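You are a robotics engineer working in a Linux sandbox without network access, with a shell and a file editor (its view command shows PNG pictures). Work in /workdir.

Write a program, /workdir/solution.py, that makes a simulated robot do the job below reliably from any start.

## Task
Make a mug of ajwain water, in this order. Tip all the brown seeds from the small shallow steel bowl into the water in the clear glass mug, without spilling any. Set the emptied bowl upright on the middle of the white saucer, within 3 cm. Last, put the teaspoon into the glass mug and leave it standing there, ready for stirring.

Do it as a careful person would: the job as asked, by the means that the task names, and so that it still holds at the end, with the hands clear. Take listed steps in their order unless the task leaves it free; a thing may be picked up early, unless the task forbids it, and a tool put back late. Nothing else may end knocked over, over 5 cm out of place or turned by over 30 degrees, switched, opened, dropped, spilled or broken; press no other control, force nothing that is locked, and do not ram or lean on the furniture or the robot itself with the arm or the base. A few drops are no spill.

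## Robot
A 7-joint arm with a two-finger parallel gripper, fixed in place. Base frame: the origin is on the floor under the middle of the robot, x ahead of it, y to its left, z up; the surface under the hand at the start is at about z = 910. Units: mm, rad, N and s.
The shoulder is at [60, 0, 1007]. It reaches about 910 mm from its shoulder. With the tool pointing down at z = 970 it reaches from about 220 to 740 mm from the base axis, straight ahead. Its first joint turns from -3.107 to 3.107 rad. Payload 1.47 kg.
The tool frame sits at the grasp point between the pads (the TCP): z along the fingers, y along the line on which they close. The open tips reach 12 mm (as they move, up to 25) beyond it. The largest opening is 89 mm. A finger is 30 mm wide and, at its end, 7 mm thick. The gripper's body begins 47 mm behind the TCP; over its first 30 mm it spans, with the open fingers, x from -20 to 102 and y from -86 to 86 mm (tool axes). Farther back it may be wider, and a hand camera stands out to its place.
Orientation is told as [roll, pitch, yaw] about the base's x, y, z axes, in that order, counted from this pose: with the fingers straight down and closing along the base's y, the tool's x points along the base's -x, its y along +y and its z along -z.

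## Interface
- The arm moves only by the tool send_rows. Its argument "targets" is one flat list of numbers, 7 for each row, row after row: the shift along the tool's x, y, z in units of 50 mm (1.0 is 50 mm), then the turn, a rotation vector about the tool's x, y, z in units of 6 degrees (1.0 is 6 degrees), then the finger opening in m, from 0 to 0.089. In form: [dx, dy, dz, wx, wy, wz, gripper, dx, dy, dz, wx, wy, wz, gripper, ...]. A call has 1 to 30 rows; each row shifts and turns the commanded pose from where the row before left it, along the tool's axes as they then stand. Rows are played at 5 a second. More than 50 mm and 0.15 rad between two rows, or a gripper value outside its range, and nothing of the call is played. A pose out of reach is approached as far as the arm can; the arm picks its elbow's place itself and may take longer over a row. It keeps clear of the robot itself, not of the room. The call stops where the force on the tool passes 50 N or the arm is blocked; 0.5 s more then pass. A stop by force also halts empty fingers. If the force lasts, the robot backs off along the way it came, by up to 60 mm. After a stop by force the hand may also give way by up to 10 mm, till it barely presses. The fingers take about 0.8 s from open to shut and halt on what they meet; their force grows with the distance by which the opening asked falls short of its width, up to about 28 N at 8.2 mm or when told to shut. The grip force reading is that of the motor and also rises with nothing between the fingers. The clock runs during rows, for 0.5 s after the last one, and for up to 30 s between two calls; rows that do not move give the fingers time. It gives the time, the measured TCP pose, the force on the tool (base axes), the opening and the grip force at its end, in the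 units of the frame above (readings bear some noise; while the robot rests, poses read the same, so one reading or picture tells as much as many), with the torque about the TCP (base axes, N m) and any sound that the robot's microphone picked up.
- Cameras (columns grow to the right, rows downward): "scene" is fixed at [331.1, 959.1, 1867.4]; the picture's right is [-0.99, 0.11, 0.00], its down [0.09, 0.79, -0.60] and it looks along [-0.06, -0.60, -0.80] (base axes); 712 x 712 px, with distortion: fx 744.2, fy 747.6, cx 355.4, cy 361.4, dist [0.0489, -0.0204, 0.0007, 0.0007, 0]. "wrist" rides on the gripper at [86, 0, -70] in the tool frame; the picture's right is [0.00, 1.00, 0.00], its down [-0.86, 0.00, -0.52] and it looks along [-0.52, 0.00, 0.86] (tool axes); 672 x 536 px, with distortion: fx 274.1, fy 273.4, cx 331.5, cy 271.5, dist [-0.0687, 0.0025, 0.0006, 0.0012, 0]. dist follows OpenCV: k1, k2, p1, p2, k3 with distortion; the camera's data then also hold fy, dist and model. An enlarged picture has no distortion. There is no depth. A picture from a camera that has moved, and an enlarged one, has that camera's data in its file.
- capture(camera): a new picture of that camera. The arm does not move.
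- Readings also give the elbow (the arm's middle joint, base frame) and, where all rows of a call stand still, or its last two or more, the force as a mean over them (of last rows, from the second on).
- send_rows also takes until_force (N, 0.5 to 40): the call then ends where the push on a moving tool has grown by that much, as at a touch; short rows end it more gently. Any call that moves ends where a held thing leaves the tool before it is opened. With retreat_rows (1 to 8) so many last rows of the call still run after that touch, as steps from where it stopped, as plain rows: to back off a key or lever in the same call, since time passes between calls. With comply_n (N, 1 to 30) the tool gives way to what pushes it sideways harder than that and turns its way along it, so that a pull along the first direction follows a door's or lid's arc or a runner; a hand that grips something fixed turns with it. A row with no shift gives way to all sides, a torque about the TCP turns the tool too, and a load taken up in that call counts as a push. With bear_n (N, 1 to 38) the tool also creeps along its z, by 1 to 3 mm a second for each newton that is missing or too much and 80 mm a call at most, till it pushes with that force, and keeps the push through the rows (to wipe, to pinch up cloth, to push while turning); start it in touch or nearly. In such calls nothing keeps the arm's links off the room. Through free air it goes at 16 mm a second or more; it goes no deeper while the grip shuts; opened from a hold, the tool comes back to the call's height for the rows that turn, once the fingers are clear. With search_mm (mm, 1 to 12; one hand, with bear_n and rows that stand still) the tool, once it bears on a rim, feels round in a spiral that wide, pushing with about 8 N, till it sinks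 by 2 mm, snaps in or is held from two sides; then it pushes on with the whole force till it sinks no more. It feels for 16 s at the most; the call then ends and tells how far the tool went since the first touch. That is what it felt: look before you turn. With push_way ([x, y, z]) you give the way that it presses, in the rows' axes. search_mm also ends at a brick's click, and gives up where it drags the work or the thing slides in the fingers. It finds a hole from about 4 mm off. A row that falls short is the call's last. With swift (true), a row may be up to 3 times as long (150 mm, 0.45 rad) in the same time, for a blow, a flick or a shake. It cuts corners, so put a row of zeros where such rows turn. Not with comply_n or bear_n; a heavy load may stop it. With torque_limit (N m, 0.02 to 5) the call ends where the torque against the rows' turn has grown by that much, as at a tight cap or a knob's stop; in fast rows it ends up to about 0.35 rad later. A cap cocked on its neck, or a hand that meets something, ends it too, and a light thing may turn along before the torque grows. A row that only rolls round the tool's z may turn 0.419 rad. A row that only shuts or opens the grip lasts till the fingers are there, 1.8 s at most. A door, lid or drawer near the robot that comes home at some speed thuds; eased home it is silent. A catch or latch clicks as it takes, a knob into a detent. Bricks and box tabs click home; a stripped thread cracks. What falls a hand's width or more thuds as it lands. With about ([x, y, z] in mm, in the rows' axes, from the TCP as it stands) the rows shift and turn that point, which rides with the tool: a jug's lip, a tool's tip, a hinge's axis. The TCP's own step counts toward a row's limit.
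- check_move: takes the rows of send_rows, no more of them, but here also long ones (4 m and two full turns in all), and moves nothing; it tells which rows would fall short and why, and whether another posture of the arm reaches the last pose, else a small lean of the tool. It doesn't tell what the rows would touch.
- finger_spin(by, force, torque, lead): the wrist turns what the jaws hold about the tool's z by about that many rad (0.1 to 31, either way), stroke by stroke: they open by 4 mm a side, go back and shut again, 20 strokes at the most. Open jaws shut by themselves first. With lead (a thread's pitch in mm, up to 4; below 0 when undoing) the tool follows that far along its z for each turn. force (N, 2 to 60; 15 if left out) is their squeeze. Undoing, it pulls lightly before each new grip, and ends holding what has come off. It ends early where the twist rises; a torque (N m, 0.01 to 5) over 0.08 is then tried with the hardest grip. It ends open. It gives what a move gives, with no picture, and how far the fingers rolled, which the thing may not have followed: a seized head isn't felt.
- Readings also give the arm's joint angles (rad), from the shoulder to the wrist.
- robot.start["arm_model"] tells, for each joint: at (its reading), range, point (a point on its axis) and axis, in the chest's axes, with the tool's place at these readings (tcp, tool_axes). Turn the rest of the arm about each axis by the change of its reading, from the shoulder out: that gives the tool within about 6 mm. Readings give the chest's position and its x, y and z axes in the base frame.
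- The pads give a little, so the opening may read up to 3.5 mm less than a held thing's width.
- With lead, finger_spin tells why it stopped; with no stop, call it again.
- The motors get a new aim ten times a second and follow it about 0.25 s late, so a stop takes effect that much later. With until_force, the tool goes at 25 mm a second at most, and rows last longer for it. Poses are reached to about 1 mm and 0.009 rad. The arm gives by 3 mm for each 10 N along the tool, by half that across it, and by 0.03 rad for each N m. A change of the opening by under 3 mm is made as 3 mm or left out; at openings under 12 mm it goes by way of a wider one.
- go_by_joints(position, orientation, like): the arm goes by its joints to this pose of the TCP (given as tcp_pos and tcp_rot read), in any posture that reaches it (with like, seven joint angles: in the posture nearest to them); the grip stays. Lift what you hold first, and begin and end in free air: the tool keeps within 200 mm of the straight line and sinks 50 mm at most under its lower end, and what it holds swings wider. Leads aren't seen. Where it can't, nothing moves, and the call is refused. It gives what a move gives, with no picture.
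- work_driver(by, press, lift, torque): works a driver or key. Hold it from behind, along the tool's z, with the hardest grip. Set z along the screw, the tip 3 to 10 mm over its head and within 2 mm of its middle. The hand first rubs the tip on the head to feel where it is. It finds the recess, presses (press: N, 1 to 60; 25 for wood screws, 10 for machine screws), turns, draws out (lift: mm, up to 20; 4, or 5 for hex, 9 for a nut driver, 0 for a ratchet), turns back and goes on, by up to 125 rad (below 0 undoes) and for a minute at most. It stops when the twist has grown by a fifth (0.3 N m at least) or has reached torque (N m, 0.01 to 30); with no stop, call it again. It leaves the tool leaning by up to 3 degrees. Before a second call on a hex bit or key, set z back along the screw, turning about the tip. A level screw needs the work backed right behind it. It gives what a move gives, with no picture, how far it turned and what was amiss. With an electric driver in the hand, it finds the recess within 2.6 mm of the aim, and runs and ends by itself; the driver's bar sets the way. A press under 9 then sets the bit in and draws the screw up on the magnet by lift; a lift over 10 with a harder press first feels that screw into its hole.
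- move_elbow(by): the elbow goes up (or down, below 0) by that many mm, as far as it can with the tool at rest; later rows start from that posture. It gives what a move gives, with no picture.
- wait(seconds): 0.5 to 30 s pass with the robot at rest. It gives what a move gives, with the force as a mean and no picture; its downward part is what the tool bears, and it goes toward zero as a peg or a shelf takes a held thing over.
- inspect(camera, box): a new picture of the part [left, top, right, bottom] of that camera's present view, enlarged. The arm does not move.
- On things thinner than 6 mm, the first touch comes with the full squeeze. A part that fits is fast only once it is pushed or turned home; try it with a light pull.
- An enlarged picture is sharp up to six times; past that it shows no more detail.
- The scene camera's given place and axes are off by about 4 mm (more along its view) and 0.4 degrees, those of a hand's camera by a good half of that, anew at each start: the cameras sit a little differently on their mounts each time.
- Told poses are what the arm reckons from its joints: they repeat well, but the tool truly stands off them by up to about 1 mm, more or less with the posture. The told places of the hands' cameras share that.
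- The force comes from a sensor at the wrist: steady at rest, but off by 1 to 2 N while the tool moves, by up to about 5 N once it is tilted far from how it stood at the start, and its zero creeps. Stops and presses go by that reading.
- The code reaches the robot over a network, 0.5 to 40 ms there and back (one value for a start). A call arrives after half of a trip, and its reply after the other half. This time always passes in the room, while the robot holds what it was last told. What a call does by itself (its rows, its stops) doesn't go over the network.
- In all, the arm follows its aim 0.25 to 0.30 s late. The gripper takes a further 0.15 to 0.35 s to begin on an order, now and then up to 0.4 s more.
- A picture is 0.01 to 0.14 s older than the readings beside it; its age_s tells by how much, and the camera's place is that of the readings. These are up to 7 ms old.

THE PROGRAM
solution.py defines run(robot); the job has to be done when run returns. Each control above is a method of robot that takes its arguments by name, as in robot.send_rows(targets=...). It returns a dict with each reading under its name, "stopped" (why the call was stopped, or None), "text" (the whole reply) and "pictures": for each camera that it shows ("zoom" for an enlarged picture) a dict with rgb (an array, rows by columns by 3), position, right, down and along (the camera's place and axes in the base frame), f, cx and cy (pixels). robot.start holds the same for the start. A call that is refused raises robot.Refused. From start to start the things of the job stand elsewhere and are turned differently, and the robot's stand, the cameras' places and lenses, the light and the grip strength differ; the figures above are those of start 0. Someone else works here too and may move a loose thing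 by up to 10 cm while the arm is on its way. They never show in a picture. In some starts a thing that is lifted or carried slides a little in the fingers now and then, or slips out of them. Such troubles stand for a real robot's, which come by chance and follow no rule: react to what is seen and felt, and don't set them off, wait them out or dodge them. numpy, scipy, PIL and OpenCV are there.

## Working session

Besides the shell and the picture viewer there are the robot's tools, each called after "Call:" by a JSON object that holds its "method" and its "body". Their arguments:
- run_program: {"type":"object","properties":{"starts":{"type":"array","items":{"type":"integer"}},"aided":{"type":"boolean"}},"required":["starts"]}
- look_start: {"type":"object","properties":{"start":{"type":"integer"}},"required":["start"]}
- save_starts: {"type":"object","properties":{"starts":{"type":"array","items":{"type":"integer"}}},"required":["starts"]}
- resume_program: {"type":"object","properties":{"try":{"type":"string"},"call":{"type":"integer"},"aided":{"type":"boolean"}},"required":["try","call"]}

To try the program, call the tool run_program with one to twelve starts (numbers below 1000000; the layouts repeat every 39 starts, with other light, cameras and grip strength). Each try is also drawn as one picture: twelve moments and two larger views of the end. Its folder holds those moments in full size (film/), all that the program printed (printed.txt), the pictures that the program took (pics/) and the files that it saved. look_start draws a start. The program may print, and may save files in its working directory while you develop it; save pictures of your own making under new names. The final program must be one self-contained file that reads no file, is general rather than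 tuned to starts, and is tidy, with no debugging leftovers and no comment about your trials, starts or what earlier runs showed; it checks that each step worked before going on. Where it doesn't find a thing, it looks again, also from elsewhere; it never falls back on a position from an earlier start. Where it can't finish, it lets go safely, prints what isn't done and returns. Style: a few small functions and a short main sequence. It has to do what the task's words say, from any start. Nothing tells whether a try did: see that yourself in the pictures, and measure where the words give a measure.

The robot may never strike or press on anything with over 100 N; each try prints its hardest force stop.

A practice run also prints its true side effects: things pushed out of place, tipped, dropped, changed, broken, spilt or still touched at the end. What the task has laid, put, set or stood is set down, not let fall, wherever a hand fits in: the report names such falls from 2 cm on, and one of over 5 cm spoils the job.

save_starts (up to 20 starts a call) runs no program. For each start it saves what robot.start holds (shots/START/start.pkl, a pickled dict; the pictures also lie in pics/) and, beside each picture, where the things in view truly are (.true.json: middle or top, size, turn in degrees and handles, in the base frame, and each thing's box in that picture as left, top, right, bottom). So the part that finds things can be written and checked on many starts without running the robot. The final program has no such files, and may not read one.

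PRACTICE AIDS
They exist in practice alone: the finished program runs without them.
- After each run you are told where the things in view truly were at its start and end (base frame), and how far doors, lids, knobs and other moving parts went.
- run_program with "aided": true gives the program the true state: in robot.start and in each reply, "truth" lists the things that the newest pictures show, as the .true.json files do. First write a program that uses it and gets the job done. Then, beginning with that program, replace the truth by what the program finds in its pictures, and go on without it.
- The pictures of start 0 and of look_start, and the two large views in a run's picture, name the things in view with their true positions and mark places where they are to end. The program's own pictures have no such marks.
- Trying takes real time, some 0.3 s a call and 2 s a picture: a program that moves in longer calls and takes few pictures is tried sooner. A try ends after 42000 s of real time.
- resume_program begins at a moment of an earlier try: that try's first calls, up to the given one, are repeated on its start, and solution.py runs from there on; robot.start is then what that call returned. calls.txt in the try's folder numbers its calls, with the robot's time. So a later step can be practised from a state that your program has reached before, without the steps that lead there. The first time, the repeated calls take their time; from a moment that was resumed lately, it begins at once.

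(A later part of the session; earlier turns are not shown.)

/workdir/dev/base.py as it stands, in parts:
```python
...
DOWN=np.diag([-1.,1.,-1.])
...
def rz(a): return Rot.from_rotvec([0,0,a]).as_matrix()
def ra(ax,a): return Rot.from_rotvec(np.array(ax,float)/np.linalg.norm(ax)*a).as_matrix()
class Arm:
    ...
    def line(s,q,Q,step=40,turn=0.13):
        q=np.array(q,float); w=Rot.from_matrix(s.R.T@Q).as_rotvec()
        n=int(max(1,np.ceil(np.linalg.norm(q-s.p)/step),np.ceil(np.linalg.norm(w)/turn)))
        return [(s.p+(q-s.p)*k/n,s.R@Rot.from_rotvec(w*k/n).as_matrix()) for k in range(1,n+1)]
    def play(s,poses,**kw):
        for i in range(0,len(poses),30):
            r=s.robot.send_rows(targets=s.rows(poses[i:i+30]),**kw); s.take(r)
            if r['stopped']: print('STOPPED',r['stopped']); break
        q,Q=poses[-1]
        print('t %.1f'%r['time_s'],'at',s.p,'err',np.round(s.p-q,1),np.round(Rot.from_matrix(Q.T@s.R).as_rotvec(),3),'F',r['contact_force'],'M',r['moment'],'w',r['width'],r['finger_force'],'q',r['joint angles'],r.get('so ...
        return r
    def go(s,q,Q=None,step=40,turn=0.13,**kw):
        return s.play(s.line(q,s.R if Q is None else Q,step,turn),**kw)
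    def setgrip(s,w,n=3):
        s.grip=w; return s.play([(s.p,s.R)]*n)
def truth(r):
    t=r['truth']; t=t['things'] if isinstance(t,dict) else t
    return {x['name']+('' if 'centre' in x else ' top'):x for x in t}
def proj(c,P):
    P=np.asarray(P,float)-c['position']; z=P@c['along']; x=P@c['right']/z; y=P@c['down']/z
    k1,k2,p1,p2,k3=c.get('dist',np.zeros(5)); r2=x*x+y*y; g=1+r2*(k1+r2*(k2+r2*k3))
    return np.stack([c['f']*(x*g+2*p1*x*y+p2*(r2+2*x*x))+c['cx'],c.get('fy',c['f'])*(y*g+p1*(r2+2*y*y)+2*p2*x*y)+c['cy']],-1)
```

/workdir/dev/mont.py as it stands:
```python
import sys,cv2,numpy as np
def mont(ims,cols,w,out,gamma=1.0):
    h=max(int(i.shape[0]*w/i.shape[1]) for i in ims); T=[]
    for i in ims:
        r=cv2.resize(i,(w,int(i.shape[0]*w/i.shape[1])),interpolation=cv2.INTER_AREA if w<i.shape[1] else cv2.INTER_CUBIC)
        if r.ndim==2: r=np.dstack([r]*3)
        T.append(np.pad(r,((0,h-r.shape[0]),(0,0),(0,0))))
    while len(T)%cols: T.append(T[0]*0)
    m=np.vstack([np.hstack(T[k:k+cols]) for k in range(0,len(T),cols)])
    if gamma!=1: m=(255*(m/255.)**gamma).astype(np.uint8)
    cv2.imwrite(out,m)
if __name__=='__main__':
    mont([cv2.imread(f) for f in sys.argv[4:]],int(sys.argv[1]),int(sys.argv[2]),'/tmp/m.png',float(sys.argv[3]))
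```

View /tmp/m.png

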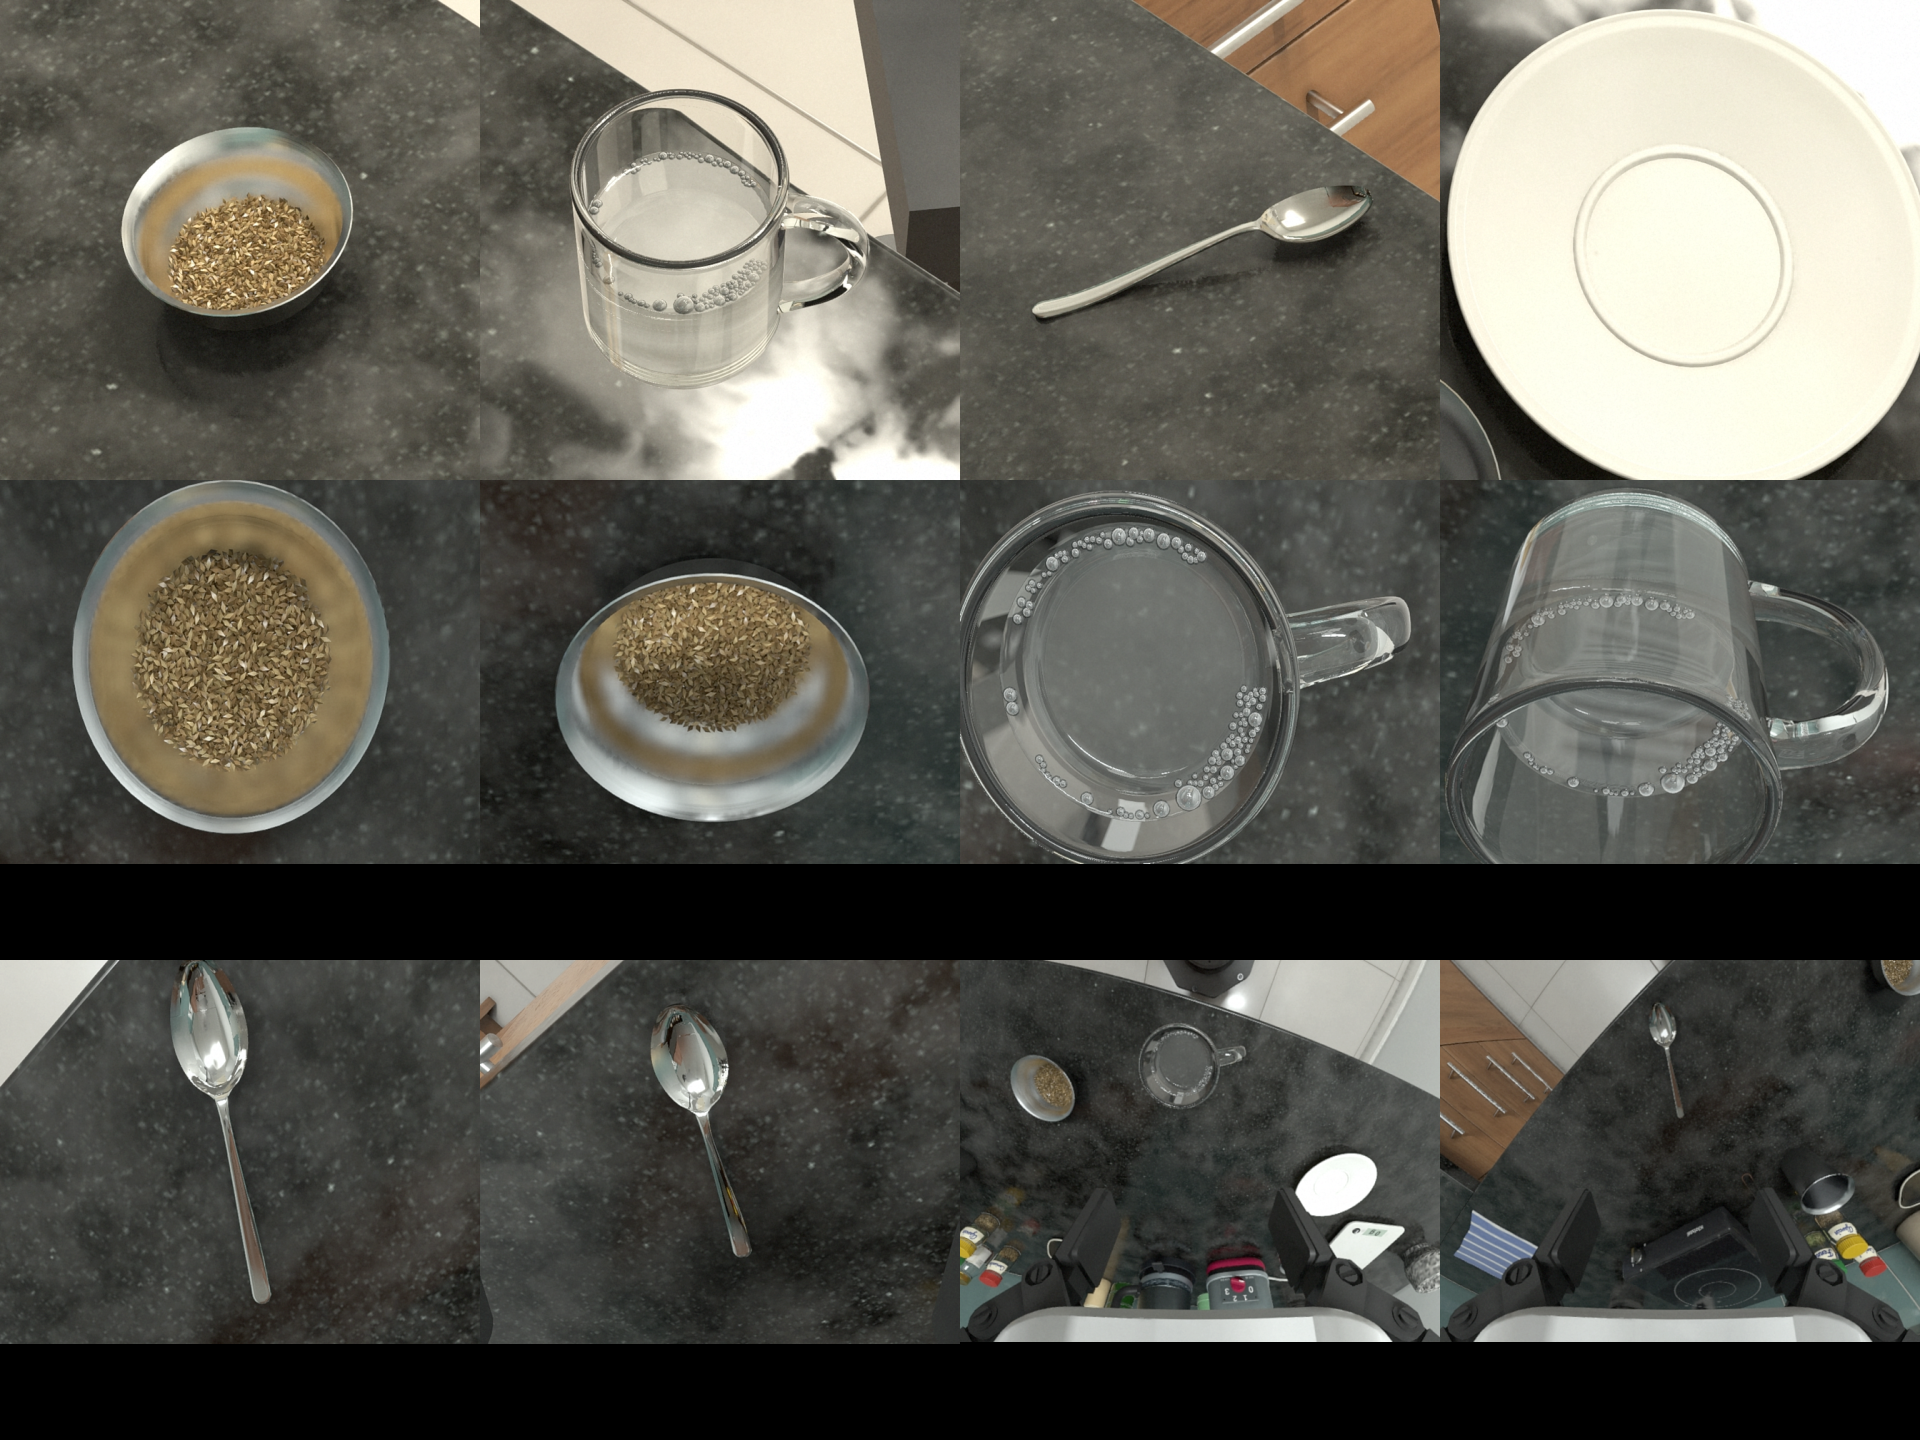

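```bash
cd /workdir; cat > dev/probe2.py <<'E'
def run(robot):
    a=Arm(robot); T=truth(robot.start)
    def view(name,az,dist,z,tilt,h):
        c=np.array(T[name]['centre']); d=np.array([np.cos(az),np.sin(az),0])
        R=rz(az)@ra([0,1,0],-tilt)@DOWN
        cam=np.r_[c[:2],z]-d*dist; p=cam-R@np.array([86,0,-70.])
        a.go(p+[0,0,120],R); a.go(p,R)
        r=robot.capture(camera='wrist'); cam=r['pictures']['wrist']; print(cam['position'])
        u=proj(cam,c)
        robot.inspect(camera='wrist',box=[int(u[0]-h),int(u[1]-h*.8),int(u[0]+h),int(u[1]+h*.8)])
        robot.capture(camera='scene')
        a.go(p+[0,0,120],R)
    view('seed bowl',np.radians(-5),190,960,np.radians(40),75)
    view('teaspoon',np.radians(-55),200,960,np.radians(40),115)
E
cat dev/base.py dev/probe2.py > solution.py
```

```text
(no output)
```

Call:
{"method": "run_program", "body": {"starts": [15], "aided": true}}

```text
start 15: the program ran to its end; ended at 12 s after 12 calls; force stops 0; side effects: none; picture: runs/003_start15/film.png
truly, at the start (base frame, mm): seed bowl middle [573.0, 441.0, 929.0], turned -170.0 degrees; glass mug middle [334.0, 276.0, 955.0], turned 160.0 degrees; saucer middle [165.0, 463.0, 920.0], turned 146.0 degrees; teaspoon middle [568.0, 168.0, 918.0], turned -149.0 degrees
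truly, at the end (base frame, mm): seed bowl middle [573.0, 441.0, 929.0], turned -170.0 degrees; glass mug middle [334.0, 276.0, 955.0], turned 160.0 degrees; saucer middle [165.0, 463.0, 920.0], turned 146.0 degrees; teaspoon middle [568.0, 168.0, 918.0], turned -149.0 degrees; steel tumbler middle [675.0, 280.0, 957.0], turned -45.0 degrees; tea strainer middle [781.0, 258.0, 934.0], turned 43.0 degrees; ajwain jar middle [805.0, 412.0, 955.0], turned -57.0 degrees; fennel jar middle [887.0, 421.0, 955.0], turned -39.0 degrees; black dish middle [701.0, 598.0, 917.0], turned -54.0 degrees
truly, parts that move: kettle switch turns from 0 (shut) to 14 (open) degrees: 0 at the start, 0 to 0 on the way, 0 at the end; kettle lid turns from 0 (shut) to 82 (open) degrees: -0 at the start, -0 to -0 on the way, -0 at the end; grinder dial turns from 0 (shut) to 144 (open) degrees: 0 at the start, 0 to 0 on the way, 0 at the end
t 2.9 at [ 493.7  448.1 1080.5] err [-0.5  0.2 -1.2] [-0.001  0.007  0.001] F [-0.1, -0.1, -0.4] M [0.01, -0.04, 0.01] w 88.9 0.1 q [0.869, 0.225, 0.131, 1.627, -0.738, 1.054, -1.761] None
t 4.9 at [496.  447.3 964. ] err [ 1.8 -0.6  2.3] [ 0.002  0.    -0.   ] F [-0.1, -0.2, -0.5] M [0.02, -0.06, 0.02] w 88.9 0.0 q [0.862, 0.318, 0.108, 1.81, -0.895, 0.846, -1.536] None
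[385.8 458.4 962.2]
t 6.2 at [ 493.2  447.8 1080.5] err [-1.  -0.1 -1.2] [-0.001 -0.002  0.001] F [0.2, 0.1, -0.4] M [-0.01, -0.02, 0.01] w 88.9 0.0 q [0.852, 0.223, 0.155, 1.632, -0.757, 1.054, -1.747] None
t 8.1 at [ 516.9  241.  1081.4] err [ 0.  -0.  -0.3] [ 0.001 -0.002  0.   ] F [0.1, 0.9, -0.8] M [-0.16, -0.02, -0.06] w 88.9 0.1 q [0.756, 0.15, 0.033, 1.656, -0.693, 1.504, -1.283] None
t 9.4 at [517.3 241.1 962.3] err [0.4 0.1 0.6] [ 0.002 -0.003  0.   ] F [-0.1, 0.9, -0.4] M [-0.13, -0.03, -0.03] w 88.9 0.0 q [0.815, 0.225, -0.056, 1.881, -0.723, 1.255, -1.11] None
[453.8 333.2 960.6]
t 11.5 at [ 516.5  240.8 1080.5] err [-0.4 -0.2 -1.2] [-0.003 -0.002  0.002] F [0.0, 0.4, 0.0] M [-0.04, 0.0, -0.01] w 88.9 0.0 q [0.815, 0.143, -0.031, 1.669, -0.686, 1.491, -1.283] None
```

```bash
cd /workdir; ls runs/003_start15/pics; cat > /tmp/side.py <<'E'
import sys; sys.path.insert(0,'/workdir/dev')
from base import *; import json,glob
from mont import mont
def load(f):
    c={k:(np.array(v) if isinstance(v,list) else v) for k,v in json.load(open(f.replace('.png','.json'))).items()}
    c['rgb']=cv2.imread(f); return c
z=sorted(glob.glob('runs/003_start15/pics/*zoom.png')); out=[]
for f,c0,az,hw in [(z[0],(573,441),np.radians(85),55),(z[1],(568,168),np.radians(-149+180),85)]:
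    c=load(f); s=np.arange(-hw,hw,hw/600); h=np.arange(965,900,-hw/600)
    S,H=np.meshgrid(s,h); P=np.stack([c0[0]-S*np.cos(az),c0[1]-S*np.sin(az),H],-1)
    u=proj(c,P).astype(np.float32); im=cv2.remap(c['rgb'],u[...,0],u[...,1],cv2.INTER_CUBIC)
    im=(255*(im/255.)**.6).astype(np.uint8)
    for zz in range(910,961,10):
        y=int((965-zz)*600/hw); cv2.line(im,(0,y),(1200,y),(0,255,0),1); cv2.putText(im,str(zz),(0,y),0,.5,(0,255,255))
    for ss in range(-80,81,10):
        x=int((ss+hw)*600/hw); cv2.line(im,(x,0),(x,2000),(0,120,0),1); cv2.putText(im,str(ss),(x,15),0,.5,(0,255,255))
    out.append(im)
cv2.imwrite('/tmp/m.png',np.vstack(out))
mont([cv2.imread(f) for f in sorted(glob.glob('runs/003_start15/pics/*scene.png'))[1:]],2,712,'/tmp/m2.png')
E
python3 /tmp/side.py
```

```text
000_scene.json
000_scene.png
000_wrist.json
000_wrist.png
003_wrist.json
003_wrist.png
004_zoom.json
004_zoom.png
005_scene.json
005_scene.png
009_wrist.json
009_wrist.png
010_zoom.json
010_zoom.png
011_scene.json
011_scene.png
```

View /tmp/m.png

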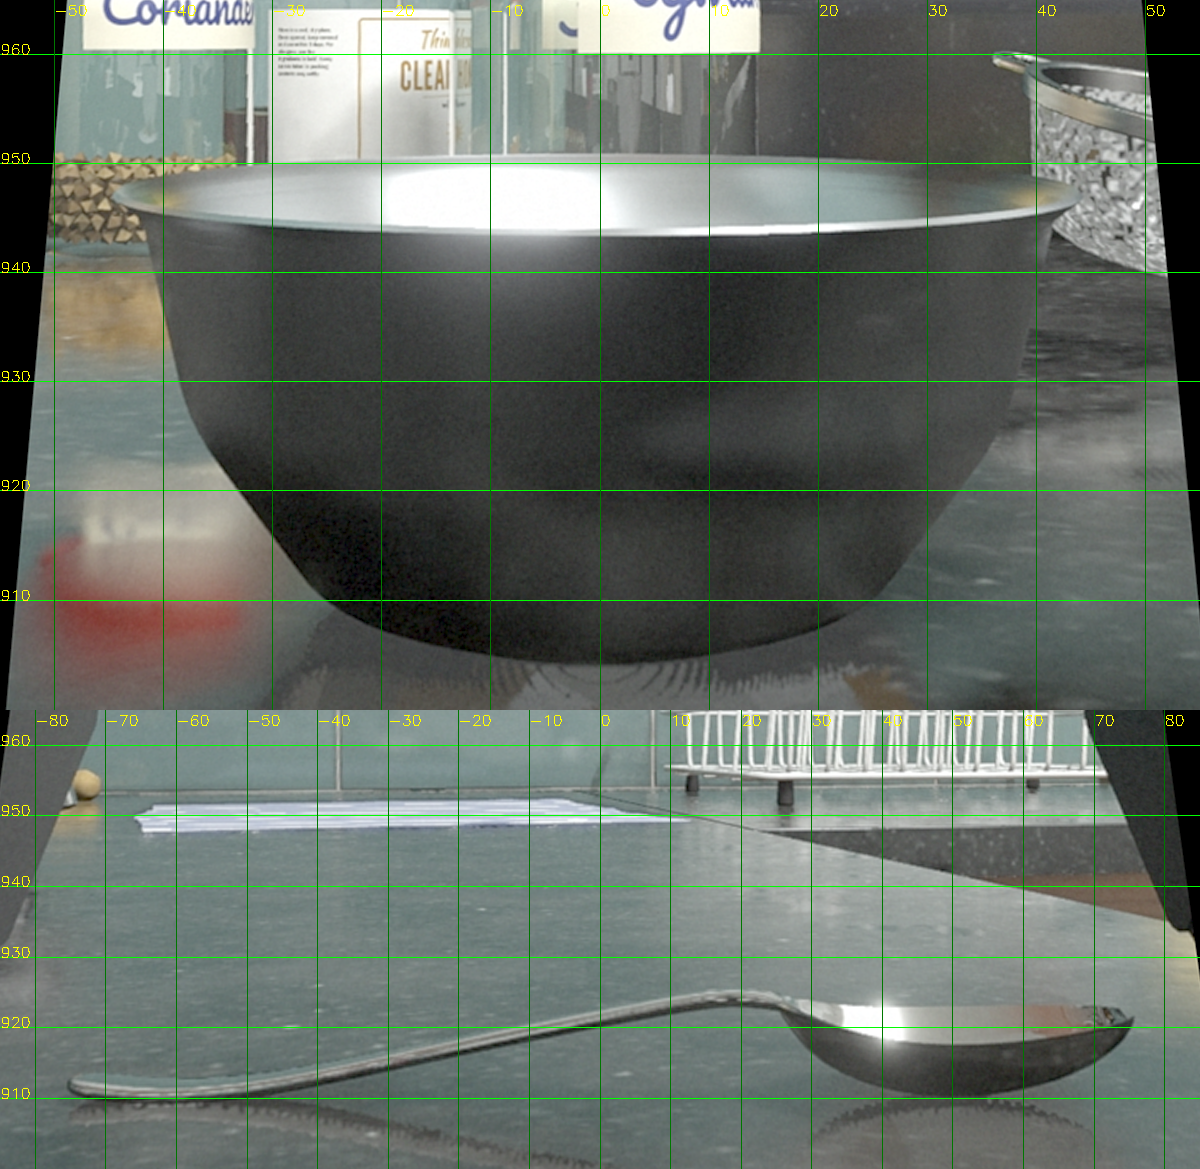

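View /tmp/m2.png

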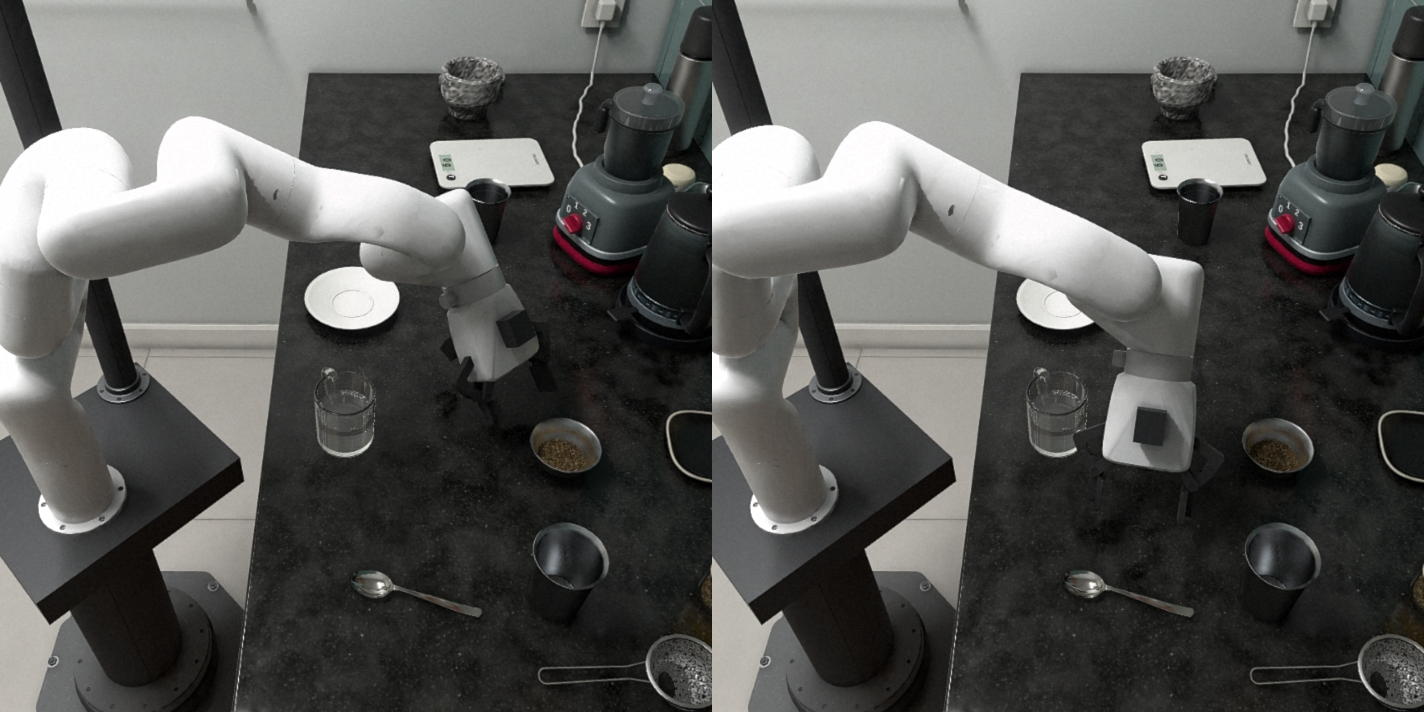

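```bash
cd /workdir; cat > dev/probe3.py <<'E'
def zoomat(robot,camname,cam,P,h):
    u=proj(cam,P); return robot.inspect(camera=camname,box=[int(u[0]-h),int(u[1]-h),int(u[0]+h),int(u[1]+h)])
def run(robot):
    a=Arm(robot); T=truth(robot.start); sc=robot.start['pictures']['scene']
    B=np.r_[T['seed bowl']['centre'][:2],948.]; m=T['glass mug']; yaw=np.radians(m['yaw'])
    M=np.r_[np.array(m['centre'][:2])-15*np.array([np.cos(yaw),np.sin(yaw)]),1000]
    Z=np.array([0,0,1.]); d=np.array([.707,-.707,0]); u=-d; lam=np.radians(14)
    z=-(np.cos(lam)*Z+np.sin(lam)*u); x=np.array([.707,.707,0]); R=np.c_[x,np.cross(z,x),z]
    Rv=np.c_[x,np.cross(-Z,x),-Z]
    a.go([420,200,1150],rz(-1.2)@DOWN); a.go([470,300,1050],Rv)
    for w in (0.089,0.06,0.04,0.025,0.012,0.0):
        a.setgrip(w,4); a.go([470,300,945],Rv); a.go([470,300,915],Rv,step=2,until_force=3); print(a.r['text'] if w==0 else ''); robot.wait(seconds=0.5); a.go([470,300,950],Rv)
    a.setgrip(0.028,4)
    tip=B+u*37.5-Z*17; p=tip-24*z
    a.go([470,300,1050]); a.go(p-70*z,R); robot.capture(camera='wrist'); a.go(p,R,step=5,until_force=4)
    robot.capture(camera='wrist')
    a.setgrip(0.0,4); robot.capture(camera='wrist'); print(truth(a.r)['seed bowl'])
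    a.go(p+Z*30,R,step=10); r=robot.capture(camera='wrist'); print(truth(r)['seed bowl'])
    a.go(p+Z*110,R,step=20)
    lip=B+d*43.5; ax=np.cross(Z,d)
    def pose(th):
        Q=ra(ax,np.radians(th)); L=M-d*15+Z*np.interp(th,[0,40,70,130],[50,30,14,10])
        return L+Q@(p-lip),Q@R
    a.go(*pose(0),step=20); prev=0
    for th in (20,35,45,55,65,75,85,95,105,115,125):
        r=a.play([pose(t) for t in np.arange(prev+2,th+1.1,2)]+[pose(th)]*2); prev=th
        r=robot.capture(camera='wrist'); print(th,truth(r)['seed bowl'])
        zoomat(robot,'scene',sc,M+Z*20,70)
    a.play([pose(t) for t in np.arange(125,-1,-5)])
    S=np.r_[T['saucer']['centre'][:2],948+8]
    a.go(S+p-B+Z*100,R); a.go(S+p-B+Z*15,R); a.go(S+p-B-Z*10,R,step=2,until_force=2); print(a.r['text'])
    robot.capture(camera='wrist')
    a.setgrip(0.028,4); a.go(a.p-80*z,R,step=15); r=robot.capture(camera='wrist'); print(truth(r))
E
cat dev/base.py dev/probe3.py > solution.py
```

```text
(no output)
```

Call:
{"method": "run_program", "body": {"starts": [15], "aided": true}}

```text
start 15: the program ran to its end; ended at 100 s after 85 calls; force stops 0; side effects: none; picture: runs/004_start15/film.png
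truly, at the start (base frame, mm): seed bowl middle [573.0, 441.0, 929.0], turned -170.0 degrees; glass mug middle [334.0, 276.0, 955.0], turned 160.0 degrees; saucer middle [165.0, 463.0, 920.0], turned 146.0 degrees; teaspoon middle [568.0, 168.0, 918.0], turned -149.0 degrees
truly, at the end (base frame, mm): seed bowl middle [162.0, 465.0, 936.0], turned -172.0 degrees; glass mug middle [334.0, 276.0, 955.0], turned 160.0 degrees; saucer middle [165.0, 463.0, 920.0], turned 146.0 degrees; teaspoon middle [568.0, 168.0, 918.0], turned -149.0 degrees; glass mug top [348.0, 271.0, 919.0], turned 160.0 degrees; steel tumbler middle [191.0, 757.0, 957.0], turned -45.0 degrees; kitchen scale tare button middle [48.0, 839.0, 929.0], slid to -0.0 (shut 0.0, open 2.0); grinder dial middle [332.0, 802.0, 982.0], turned to 0.0 degrees (shut 0.0, open 144.0); kettle switch middle [489.0, 704.0, 948.0], turned to 0.0 degrees (shut 0.0, open 14.0); grinder jar middle [339.0, 890.0, 1109.0], turned 160.0 degrees
truly, parts that move: kettle switch turns from 0 (shut) to 14 (open) degrees: 0 at the start, 0 to 0 on the way, 0 at the end; right counter cupboard door turns from 0 (shut) to 108 (open) degrees: 0 at the start, 0 to 0 on the way, 0 at the end; kettle lid turns from 0 (shut) to 82 (open) degrees: -0 at the start, -0 to -0 on the way, -0 at the end; grinder dial turns from 0 (shut) to 144 (open) degrees: 0 at the start, 0 to 0 on the way, 0 at the end; kitchen scale tare button slides from 0 (shut) to 2 (open) mm: -0 at the start, -0 to -0 on the way, -0 at the end
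 0.0, 1.0]]
stopped in row 5: the force on the tool changed by as much as was asked; the commanded pose now lies on the row's line, as far along as the tool got
t 98.1 at [134.2 493.2 972.9] err [-0.1  0.1  0. ] [0. 0. 0.] F [0.1, 0.3, -0.3] M [-0.05, 0.03, 0.0] w 28.0 0.0 q [1.29, 0.227, 0.243, 1.731, -0.239, 1.367, 0.806] None
t 99.9 at [ 121.2  507.4 1050. ] err [ 0.7  0.5 -0.5] [ 0.005 -0.004  0.001] F [0.2, 0.1, -0.4] M [-0.02, 0.02, 0.0] w 28.0 0.1 q [1.314, 0.262, 0.265, 1.464, -0.232, 1.597, 0.806] None
{'seed bowl': {'name': 'seed bowl', 'centre': [162.0, 465.0, 936.0], 'size': [87.0, 85.0, 39.0], 'yaw': -172.0, 'tilt': 0, 'foot_top_z': [916.0, 955.0]}, 'glass mug': {'name': 'glass mug', 'centre': [334.0, 276.0, 955.0], 'size': [108.0, 77.0, 90.0], 'yaw': 160.0, 'tilt': 0, 'foot_top_z': [910.0, 1000.0], 'handles': [[287.0, 293.0, 966.0]]}, 'saucer': {'name': 'saucer', 'centre': [165.0, 463.0, 920.0], 'size': [150.0, 148.0, 20.0], 'yaw': 146.0, 'tilt': 0, 'foot_top_z': [910.0, 930.0]}, 'teaspoon': {'name': 'teaspoon', 'centre': [568.0, 168.0, 918.0], 'size': [149.0, 32.0, 15.0], 'yaw': -149.0, 'tilt': 0, 'foot_top_z': [910.0, 925.0], 'handles': [[585.0, 179.0, 917.0]]}, 'glass mug top': {'name': 'glass mug', 'top': [348.0, 271.0, 919.0], 'size': [51.0, 51.0], 'yaw': 160.0}, 'steel tumbler': {'name': 'steel tumbler', 'centre': [191.0, 757.0, 957.0], 'size': [76.0, 74.0, 93.0], 'yaw': -45.0, 'tilt': 0, 'foot_top_z': [910.0, 1003.0]}, 'kitchen scale tare button': {'name': 'kitchen scale tare button', 'centre': [48.0, 839.0, 929.0], 'handles': [[48.0, 839.0, 931.0]], 'moves': 'slides', 'axis': [0.0, 0.0, -1.0], 'now': -0.0, 'shut_open': [0.0, 2.0]}, 'grinder dial': {'name': 'grinder dial', 'centre': [332.0, 802.0, 982.0], 'handles': [[330.0, 795.0, 982.0]], 'moves':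 'turns', 'axis': [0.34, 0.94, 0.0], 'pivot': [335.0, 808.0, 982.0], 'now': 0.0, 'shut_open': [0.0, 144.0]}, 'kettle switch': {'name': 'kettle switch', 'centre': [489.0, 704.0, 948.0], 'handles': [[487.0, 699.0, 952.0]], 'moves': 'turns', 'axis': [0.92, -0.39, 0.0], 'pivot': [504.0, 740.0, 948.0], 'now': 0.0, 'shut_open': [0.0, 14.0]}, 'grinder jar': {'name': 'grinder jar', 'centre': [339.0, 890.0, 1109.0], 'size': [139.0, 90.0, 118.0], 'yaw': 160.0, 'tilt': 0, 'foot_top_z': [1050.0, 1168.0], 'handles': [[283.0, 911.0, 1109.0]]}, 'mixer grinder': {'name': 'mixer grinder', 'centre': [362.0, 882.0, 988.0], 'size': [159.0, 159.0, 156.0], 'yaw': -20.0, 'tilt': 0, 'foot_top_z': [910.0, 1066.0]}}
```

```bash
cd /workdir; cut -c1-170 runs/004_start15/printed.txt | grep -v "^chest\|^elbow\|^joints" | sed 's/ q \[.*//' | head -110; cd runs/004_start15/pics; python3 ../../../dev/mont.py 4 450 0.8 *zoom.png; cp /tmp/m.png /tmp/m2.png;  python3 ../../../dev/mont.py 4 450 0.8 $(ls *wrist.png | tail -n +2)
```

```text
t 2.6 at [ 420.4  199.6 1149.5] err [ 0.4 -0.4 -0.5] [ 0.005  0.002 -0.003] F [0.6, -0.5, 0.4] M [0.07, 0.08, 0.01] w 88.9 0.1
t 4.9 at [ 470.5  300.5 1051.1] err [0.5 0.5 1.1] [-0.002  0.001  0.004] F [0.2, 0.2, -0.2] M [-0.03, 0.02, 0.01] w 88.9 0.0
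t 6.3 at [ 470.9  299.7 1050.4] err [ 0.4 -0.8 -0.7] [ 0.     0.001 -0.004] F [0.0, 0.0, 0.1] M [0.0, -0.01, 0.0] w 88.9 0.1
t 7.5 at [470.2 300.7 945.1] err [0.2 0.7 0.1] [-0.002  0.002 -0.   ] F [-0.1, -0.1, 0.3] M [0.02, -0.01, 0.01] w 88.9 0.0
STOPPED stopped in row 15: the force on the tool changed by as much as was asked; the commanded pose now lies on the row's line, as far along as the tool got
t 11.0 at [469.9 300.6 922.2] err [-0.1  0.6  7.2] [ 0.     0.002 -0.   ] F [-0.6, -0.1, 0.6] M [0.0, -0.03, 0.02] w 88.9 0.0

t 12.8 at [470.  299.2 949.7] err [ 0.  -0.8 -0.3] [ 0.    -0.002  0.007] F [0.1, -0.1, -0.7] M [0.01, 0.02, 0.01] w 88.9 0.2
t 14.9 at [470.3 299.4 950.2] err [0.3 0.2 0.5] [-0.002 -0.     0.002] F [0.0, 0.3, -0.1] M [-0.04, 0.0, 0.01] w 59.8 0.1
t 15.7 at [469.6 300.1 944.4] err [-0.4  0.1 -0.6] [-0.002 -0.002 -0.002] F [0.0, 0.2, 0.0] M [-0.03, 0.01, 0.01] w 59.8 0.1
STOPPED stopped in row 9: the force on the tool changed by as much as was asked; the commanded pose now lies on the row's line, as far along as the tool got
t 18.1 at [470.3 300.5 931. ] err [ 0.3  0.5 16. ] [-0.    -0.002 -0.002] F [-0.4, 0.1, 0.4] M [-0.02, 0.0, 0.02] w 59.8 0.0

t 20.1 at [469.3 299.6 950.2] err [-0.7 -0.4  0.2] [ 0.     0.004 -0.001] F [0.0, 0.1, -0.3] M [-0.01, 0.0, 0.01] w 59.8 0.1
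t 21.8 at [469.3 299.5 950.2] err [ 0.  -0.1  0. ] [0. 0. 0.] F [0.1, 0.2, -0.4] M [-0.01, 0.02, 0.01] w 39.9 0.1
t 22.6 at [470.1 300.  944.9] err [ 0.1  0.  -0.1] [ 0.     0.004 -0.001] F [0.1, 0.1, -0.3] M [0.0, 0.01, 0.01] w 39.9 0.1
STOPPED stopped in row 8: the force on the tool changed by as much as was asked; the commanded pose now lies on the row's line, as far along as the tool got
t 24.7 at [469.8 299.9 934.3] err [-0.2 -0.1 19.3] [-0.    -0.005 -0.002] F [-0.1, -0.2, 0.5] M [0.01, 0.04, 0.01] w 39.9 0.1

t 26.5 at [470.3 300.5 950.2] err [0.3 0.5 0.2] [ 0.     0.004 -0.   ] F [-0.1, 0.3, -0.1] M [-0.04, 0.0, 0.0] w 39.9 0.0
t 28.2 at [470.3 300.5 950.2] err [0. 0. 0.] [0. 0. 0.] F [-0.1, 0.4, -0.3] M [-0.05, 0.0, 0.0] w 24.8 0.0
t 29.0 at [469.6 299.5 944.8] err [-0.4 -0.5 -0.2] [ 0.     0.002 -0.   ] F [0.3, 0.1, -0.2] M [-0.02, 0.05, 0.0] w 24.8 0.1
STOPPED stopped in row 7: the force on the tool changed by as much as was asked; the commanded pose now lies on the row's line, as far along as the tool got
t 31.0 at [469.9 299.6 935.3] err [-0.1 -0.4 20.3] [ 0.     0.002 -0.   ] F [-0.1, 0.2, 0.1] M [-0.07, 0.03, 0.0] w 24.8 0.0

t 32.8 at [470.5 300.2 949.9] err [ 0.5  0.2 -0.1] [-0.    -0.007 -0.   ] F [-0.1, 0.0, -0.4] M [0.0, 0.0, 0.0] w 24.8 0.1
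t 34.3 at [470.5 300.2 949.9] err [0. 0. 0.] [0. 0. 0.] F [0.0, 0.2, 0.0] M [-0.03, 0.0, 0.0] w 11.9 0.1
t 35.1 at [470.  299.6 944.7] err [ 0.  -0.4 -0.3] [ 0.     0.003 -0.   ] F [-0.3, 0.3, -0.2] M [-0.04, -0.03, 0.0] w 11.9 0.0
STOPPED stopped in row 7: the force on the tool changed by as much as was asked; the commanded pose now lies on the row's line, as far along as the tool got
t 37.0 at [469.4 299.9 935.2] err [-0.6 -0.1 20.2] [ 0.     0.001 -0.   ] F [-0.3, 0.1, 0.3] M [-0.04, -0.02, 0.01] w 11.9 0.1

t 38.8 at [470.6 299.6 950.3] err [ 0.6 -0.4  0.3] [ 0.     0.003 -0.   ] F [0.1, 0.2, -0.5] M [-0.02, 0.03, 0.0] w 11.9 0.0
t 40.5 at [470.6 299.6 950.3] err [0. 0. 0.] [0. 0. 0.] F [0.1, 0.3, -0.2] M [-0.04, 0.02, 0.0] w 0.0 22.4
t 41.3 at [469.8 300.6 944.9] err [-0.2  0.6 -0.1] [-0.    -0.004 -0.   ] F [0.0, 0.0, -0.1] M [0.0, 0.01, 0.01] w 0.0 22.6
STOPPED stopped in row 7: the force on the tool changed by as much as was asked; the commanded pose now lies on the row's line, as far along as the tool got
t 43.3 at [469.4 300.3 934.6] err [-0.6  0.3 19.6] [-0.    -0.004 -0.   ] F [-0.1, -0.1, 0.3] M [0.01, 0.01, 0.01] w 0.0 22.4
time_s: 43.3
tcp_pos: [469.4, 300.3, 934.6]
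tcp_rot: [0.0, -0.004, -2.356]
contact_force: [-0.1, -0.1, 0.3]
moment: [0.01, 0.01, 0.01]
width: 0.0
finger_force: 22.4
joint angles: [0.588, 0.159, 0.047, 1.944, -0.01, 1.044, -0.145]
stopped in row 7: the force on the tool changed by as much as was asked; the commanded pose now lies on the row's line, as far along as the tool got
t 45.1 at [470.1 299.4 949.2] err [ 0.1 -0.6 -0.8] [ 0.     0.004 -0.   ] F [0.1, 0.3, -0.4] M [-0.04, 0.02, 0.0] w 0.0 21.9
t 46.8 at [470.1 299.5 950.1] err [0.  0.1 0.9] [0. 0. 0.] F [0.0, 0.1, -0.2] M [-0.01, 0.0, 0.0] w 28.0 0.0
t 48.1 at [ 470.4  299.9 1050.2] err [ 0.4 -0.1  0.2] [0. 0. 0.] F [0.0, 0.1, 0.0] M [-0.02, 0.01, 0.0] w 28.0 0.1
t 50.1 at [ 528.4  477.  1022.9] err [-2.  -6.6  0.7] [ 0.013 -0.001  0.006] F [0.2, 0.2, -0.1] M [-0.02, 0.02, -0.01] w 28.0 0.1
t 53.7 at [542.7 470.9 954. ] err [ 0.3 -0.7 -0.3] [-0.004 -0.001 -0.005] F [-0.2, 0.0, 0.1] M [0.0, -0.03, 0.01] w 28.0 0.2
t 55.7 at [543.9 470.3 956.5] err [ 1.2 -0.6  2.5] [-0.007  0.006  0.008] F [0.9, -1.3, 3.7] M [-0.27, -0.18, -0.02] w 6.3 27.4
{'name': 'seed bowl', 'centre': [572.0, 442.0, 931.0], 'size': [87.0, 85.0, 39.0], 'yaw': -172.0, 'tilt': 3, 'foot_top_z': [908.0, 954.0]}
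t 56.9 at [541.1 472.6 981.1] err [-1.3  1.  -3.2] [ 0.012 -0.006 -0.004] F [0.0, 0.3, -1.1] M [-0.03, 0.0, 0.0] w 6.3 22.4
{'name': 'seed bowl', 'centre': [569.0, 445.0, 952.0], 'size': [87.0, 85.0, 39.0], 'yaw': -171.0, 'tilt': 6, 'foot_top_z': [927.0, 978.0]}
t 58.1 at [ 541.1  471.3 1013.6] err [ -1.3  -0.3 -50.7] [ 0.003 -0.001 -0.005] F [0.0, 0.2, -0.8] M [-0.01, 0.01, 0.0] w 6.3 27.9
t 61.8 at [ 275.5  342.9 1056.6] err [-0.6  0.1  0.3] [ 0.001 -0.001  0.004] F [-0.2, 0.3, -1.0] M [-0.03, -0.02, 0.0] w 6.3 27.8
t 64.8 at [ 282.1  338.4 1076.3] err [0.8 0.8 0.7] [ 0.005 -0.001 -0.005] F [0.1, 0.2, -1.0] M [-0.02, 0.04, 0.0] w 6.3 27.9
20 {'name': 'seed bowl', 'centre': [301.0, 319.0, 1036.0], 'size': [87.0, 85.0, 39.0], 'yaw': -168.0, 'tilt': 26, 'foot_top_z': [992.0, 1080.0]}
t 67.4 at [ 289.8  328.2 1087.1] err [ 0.  -1.  -0.3] [-0.002 -0.001  0.005] F [0.3, 0.5, -0.8] M [-0.05, 0.06, 0.04] w 6.3 27.7
35 {'name': 'seed bowl', 'centre': [301.0, 317.0, 1041.0], 'size': [87.0, 85.0, 39.0], 'yaw': -165.0, 'tilt': 41, 'foot_top_z': [987.0, 1095.0]}
t 69.5 at [ 297.4  322.3 1092.6] err [ 0.2  0.6 -0.6] [-0.007  0.004 -0.003] F [0.2, 0.3, -0.7] M [-0.03, 0.05, 0.03] w 6.3 27.6
45 {'name': 'seed bowl', 'centre': [303.0, 317.0, 1045.0], 'size': [87.0, 85.0, 39.0], 'yaw': -160.0, 'tilt': 50, 'foot_top_z': [986.0, 1103.0]}
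t 71.5 at [ 305.5  313.5 1097. ] err [-0.4  0.5  0.3] [ 0.007 -0.    -0.   ] F [0.5, 0.7, -0.6] M [-0.08, 0.06, 0.09] w 6.3 27.8
55 {'name': 'seed bowl', 'centre': [305.0, 314.0, 1048.0], 'size': [87.0, 85.0, 39.0], 'yaw': -155.0, 'tilt': 61, 'foot_top_z': [986.0, 1110.0]}
t 73.6 at [ 315.6  303.1 1098.1] err [ 0.  -0.3  0.1] [-0.002 -0.    -0.   ] F [0.4, 0.3, -0.5] M [-0.04, 0.03, 0.06] w 6.3 27.9
65 {'name': 'seed bowl', 'centre': [309.0, 309.0, 1050.0], 'size': [87.0, 85.0, 39.0], 'yaw': -149.0, 'tilt': 71, 'foot_top_z': [987.0, 1113.0]}
t 75.6 at [ 326.   292.7 1099.6] err [ 0.1 -0.4  0.5] [-0.005 -0.    -0.   ] F [0.4, 0.4, -0.5] M [-0.05, 0.02, 0.08] w 6.3 28.1
75 {'name': 'seed bowl', 'centre': [314.0, 305.0, 1054.0], 'size': [87.0, 85.0, 39.0], 'yaw': -142.0, 'tilt': 80, 'foot_top_z': [992.0, 1116.0]}
t 77.7 at [ 337.   282.3 1099.7] err [ 0.4 -0.1 -0.3] [ 0.006 -0.    -0.   ] F [0.8, 0.7, -0.3] M [-0.06, 0.01, 0.16] w 6.3 27.5
85 {'name': 'seed bowl', 'centre': [319.0, 300.0, 1058.0], 'size': [87.0, 85.0, 39.0], 'yaw': -134.0, 'tilt': 91, 'foot_top_z': [998.0, 1118.0]}
t 79.7 at [ 346.5  272.5 1098.6] err [-0.8  0.8  0.4] [-0.002  0.002  0.   ] F [0.8, 0.3, -0.1] M [-0.06, -0.03, 0.13] w 6.3 27.4
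95 {'name': 'seed bowl', 'centre': [324.0, 295.0, 1062.0], 'size': [87.0, 85.0, 39.0], 'yaw': -127.0, 'tilt': 100, 'foot_top_z': [999.0, 1124.0]}
t 81.8 at [ 358.3  260.8 1093.8] err [ 0.6 -0.5 -0.1] [ 0.002 -0.003  0.002] F [1.2, 0.8, 0.3] M [-0.09, -0.09, 0.22] w 6.3 27.1
105 {'name': 'seed bowl', 'centre': [332.0, 287.0, 1063.0], 'size': [87.0, 85.0, 39.0], 'yaw': -120.0, 'tilt': 111, 'foot_top_z': [1000.0, 1126.0]}
t 83.8 at [ 367.3  251.6 1086.7] err [-0.2  0.1 -0.3] [-0.002  0.     0.002] F [1.2, 0.7, -0.1] M [-0.04, -0.08, 0.2] w 6.3 27.4
115 {'name': 'seed bowl', 'centre': [337.0, 281.0, 1063.0], 'size': [87.0, 85.0, 39.0], 'yaw': -114.0, 'tilt': 120, 'foot_top_z': [1001.0, 1124.0]}
t 85.9 at [ 376.4  242.9 1078.2] err [0.1 0.3 0.4] [ 0.001  0.001 -0.003] F [1.5, 0.7, 0.0] M [-0.02, -0.14, 0.22] w 6.3 27.1
125 {'name': 'seed bowl', 'centre': [344.0, 275.0, 1062.0], 'size': [87.0, 85.0, 39.0], 'yaw': -109.0, 'tilt': 131, 'foot_top_z': [1004.0, 1120.0]}
t 91.7 at [ 275.8  342.3 1057. ] err [-0.3 -0.5  0.7] [-0.001 -0.     0.002] F [0.3, 0.1, -0.9] M [0.01, 0.03, 0.0] w 5.9 27.2
t 93.5 at [ 133.8  493.6 1062.1] err [-0.6 -0.  -0.2] [-0.001  0.002  0.002] F [0.1, 0.2, -0.7] M [-0.01, 0.03, -0.01] w 5.9 27.3
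t 94.7 at [134.2 493.2 976.6] err [-0.2 -0.4 -0.7] [-0.002  0.002 -0.007] F [-0.2, 0.0, -0.4] M [0.01, 0.0, 0.01] w 5.9 27.6
STOPPED stopped in row 5: the force on the tool changed by as much as was asked; the commanded pose now lies on the row's line, as far along as the tool got
t 96.1 at [134.3 493.1 972.9] err [-0.1 -0.5 20.6] [-0.002 -0.    -0.007] F [0.1, 0.2, -1.0] M [-0.03, 0.03, 0.0] w 5.9 27.4
time_s: 96.1
tcp_pos: [134.3, 493.1, 972.9]
tcp_rot: [0.246, -0.002, -2.349]
contact_force: [0.1, 0.2, -1.0]
moment: [-0.03, 0.03, 0.0]
width: 5.9
finger_force: 27.4
joint angles: [1.29, 0.227, 0.243, 1.731, -0.239, 1.367, 0.806]
stopped in row 5: the force on the tool changed by as much as was asked; the commanded pose now lies on the row's line, as far along as the tool got
t 98.1 at [134.2 493.2 972.9] err [-0.1  0.1  0. ] [0. 0. 0.] F [0.1, 0.3, -0.3] M [-0.05, 0.03, 0.0] w 28.0 0.0
t 99.9 at [ 121.2  507.4 1050. ] err [ 0.7  0.5 -0.5] [ 0.005 -0.004  0.001] F [0.2, 0.1, -0.4] M [-0.02, 0.02, 0.0] w 28.0 0.1
{'seed bowl': {'name': 'seed bowl', 'centre': [162.0, 465.0, 936.0], 'size': [87.0, 85.0, 39.0], 'yaw': -172.0, 'tilt': 0, 'foot_top_z': [916.0, 955.0]}, 'glass mug': {'n
```

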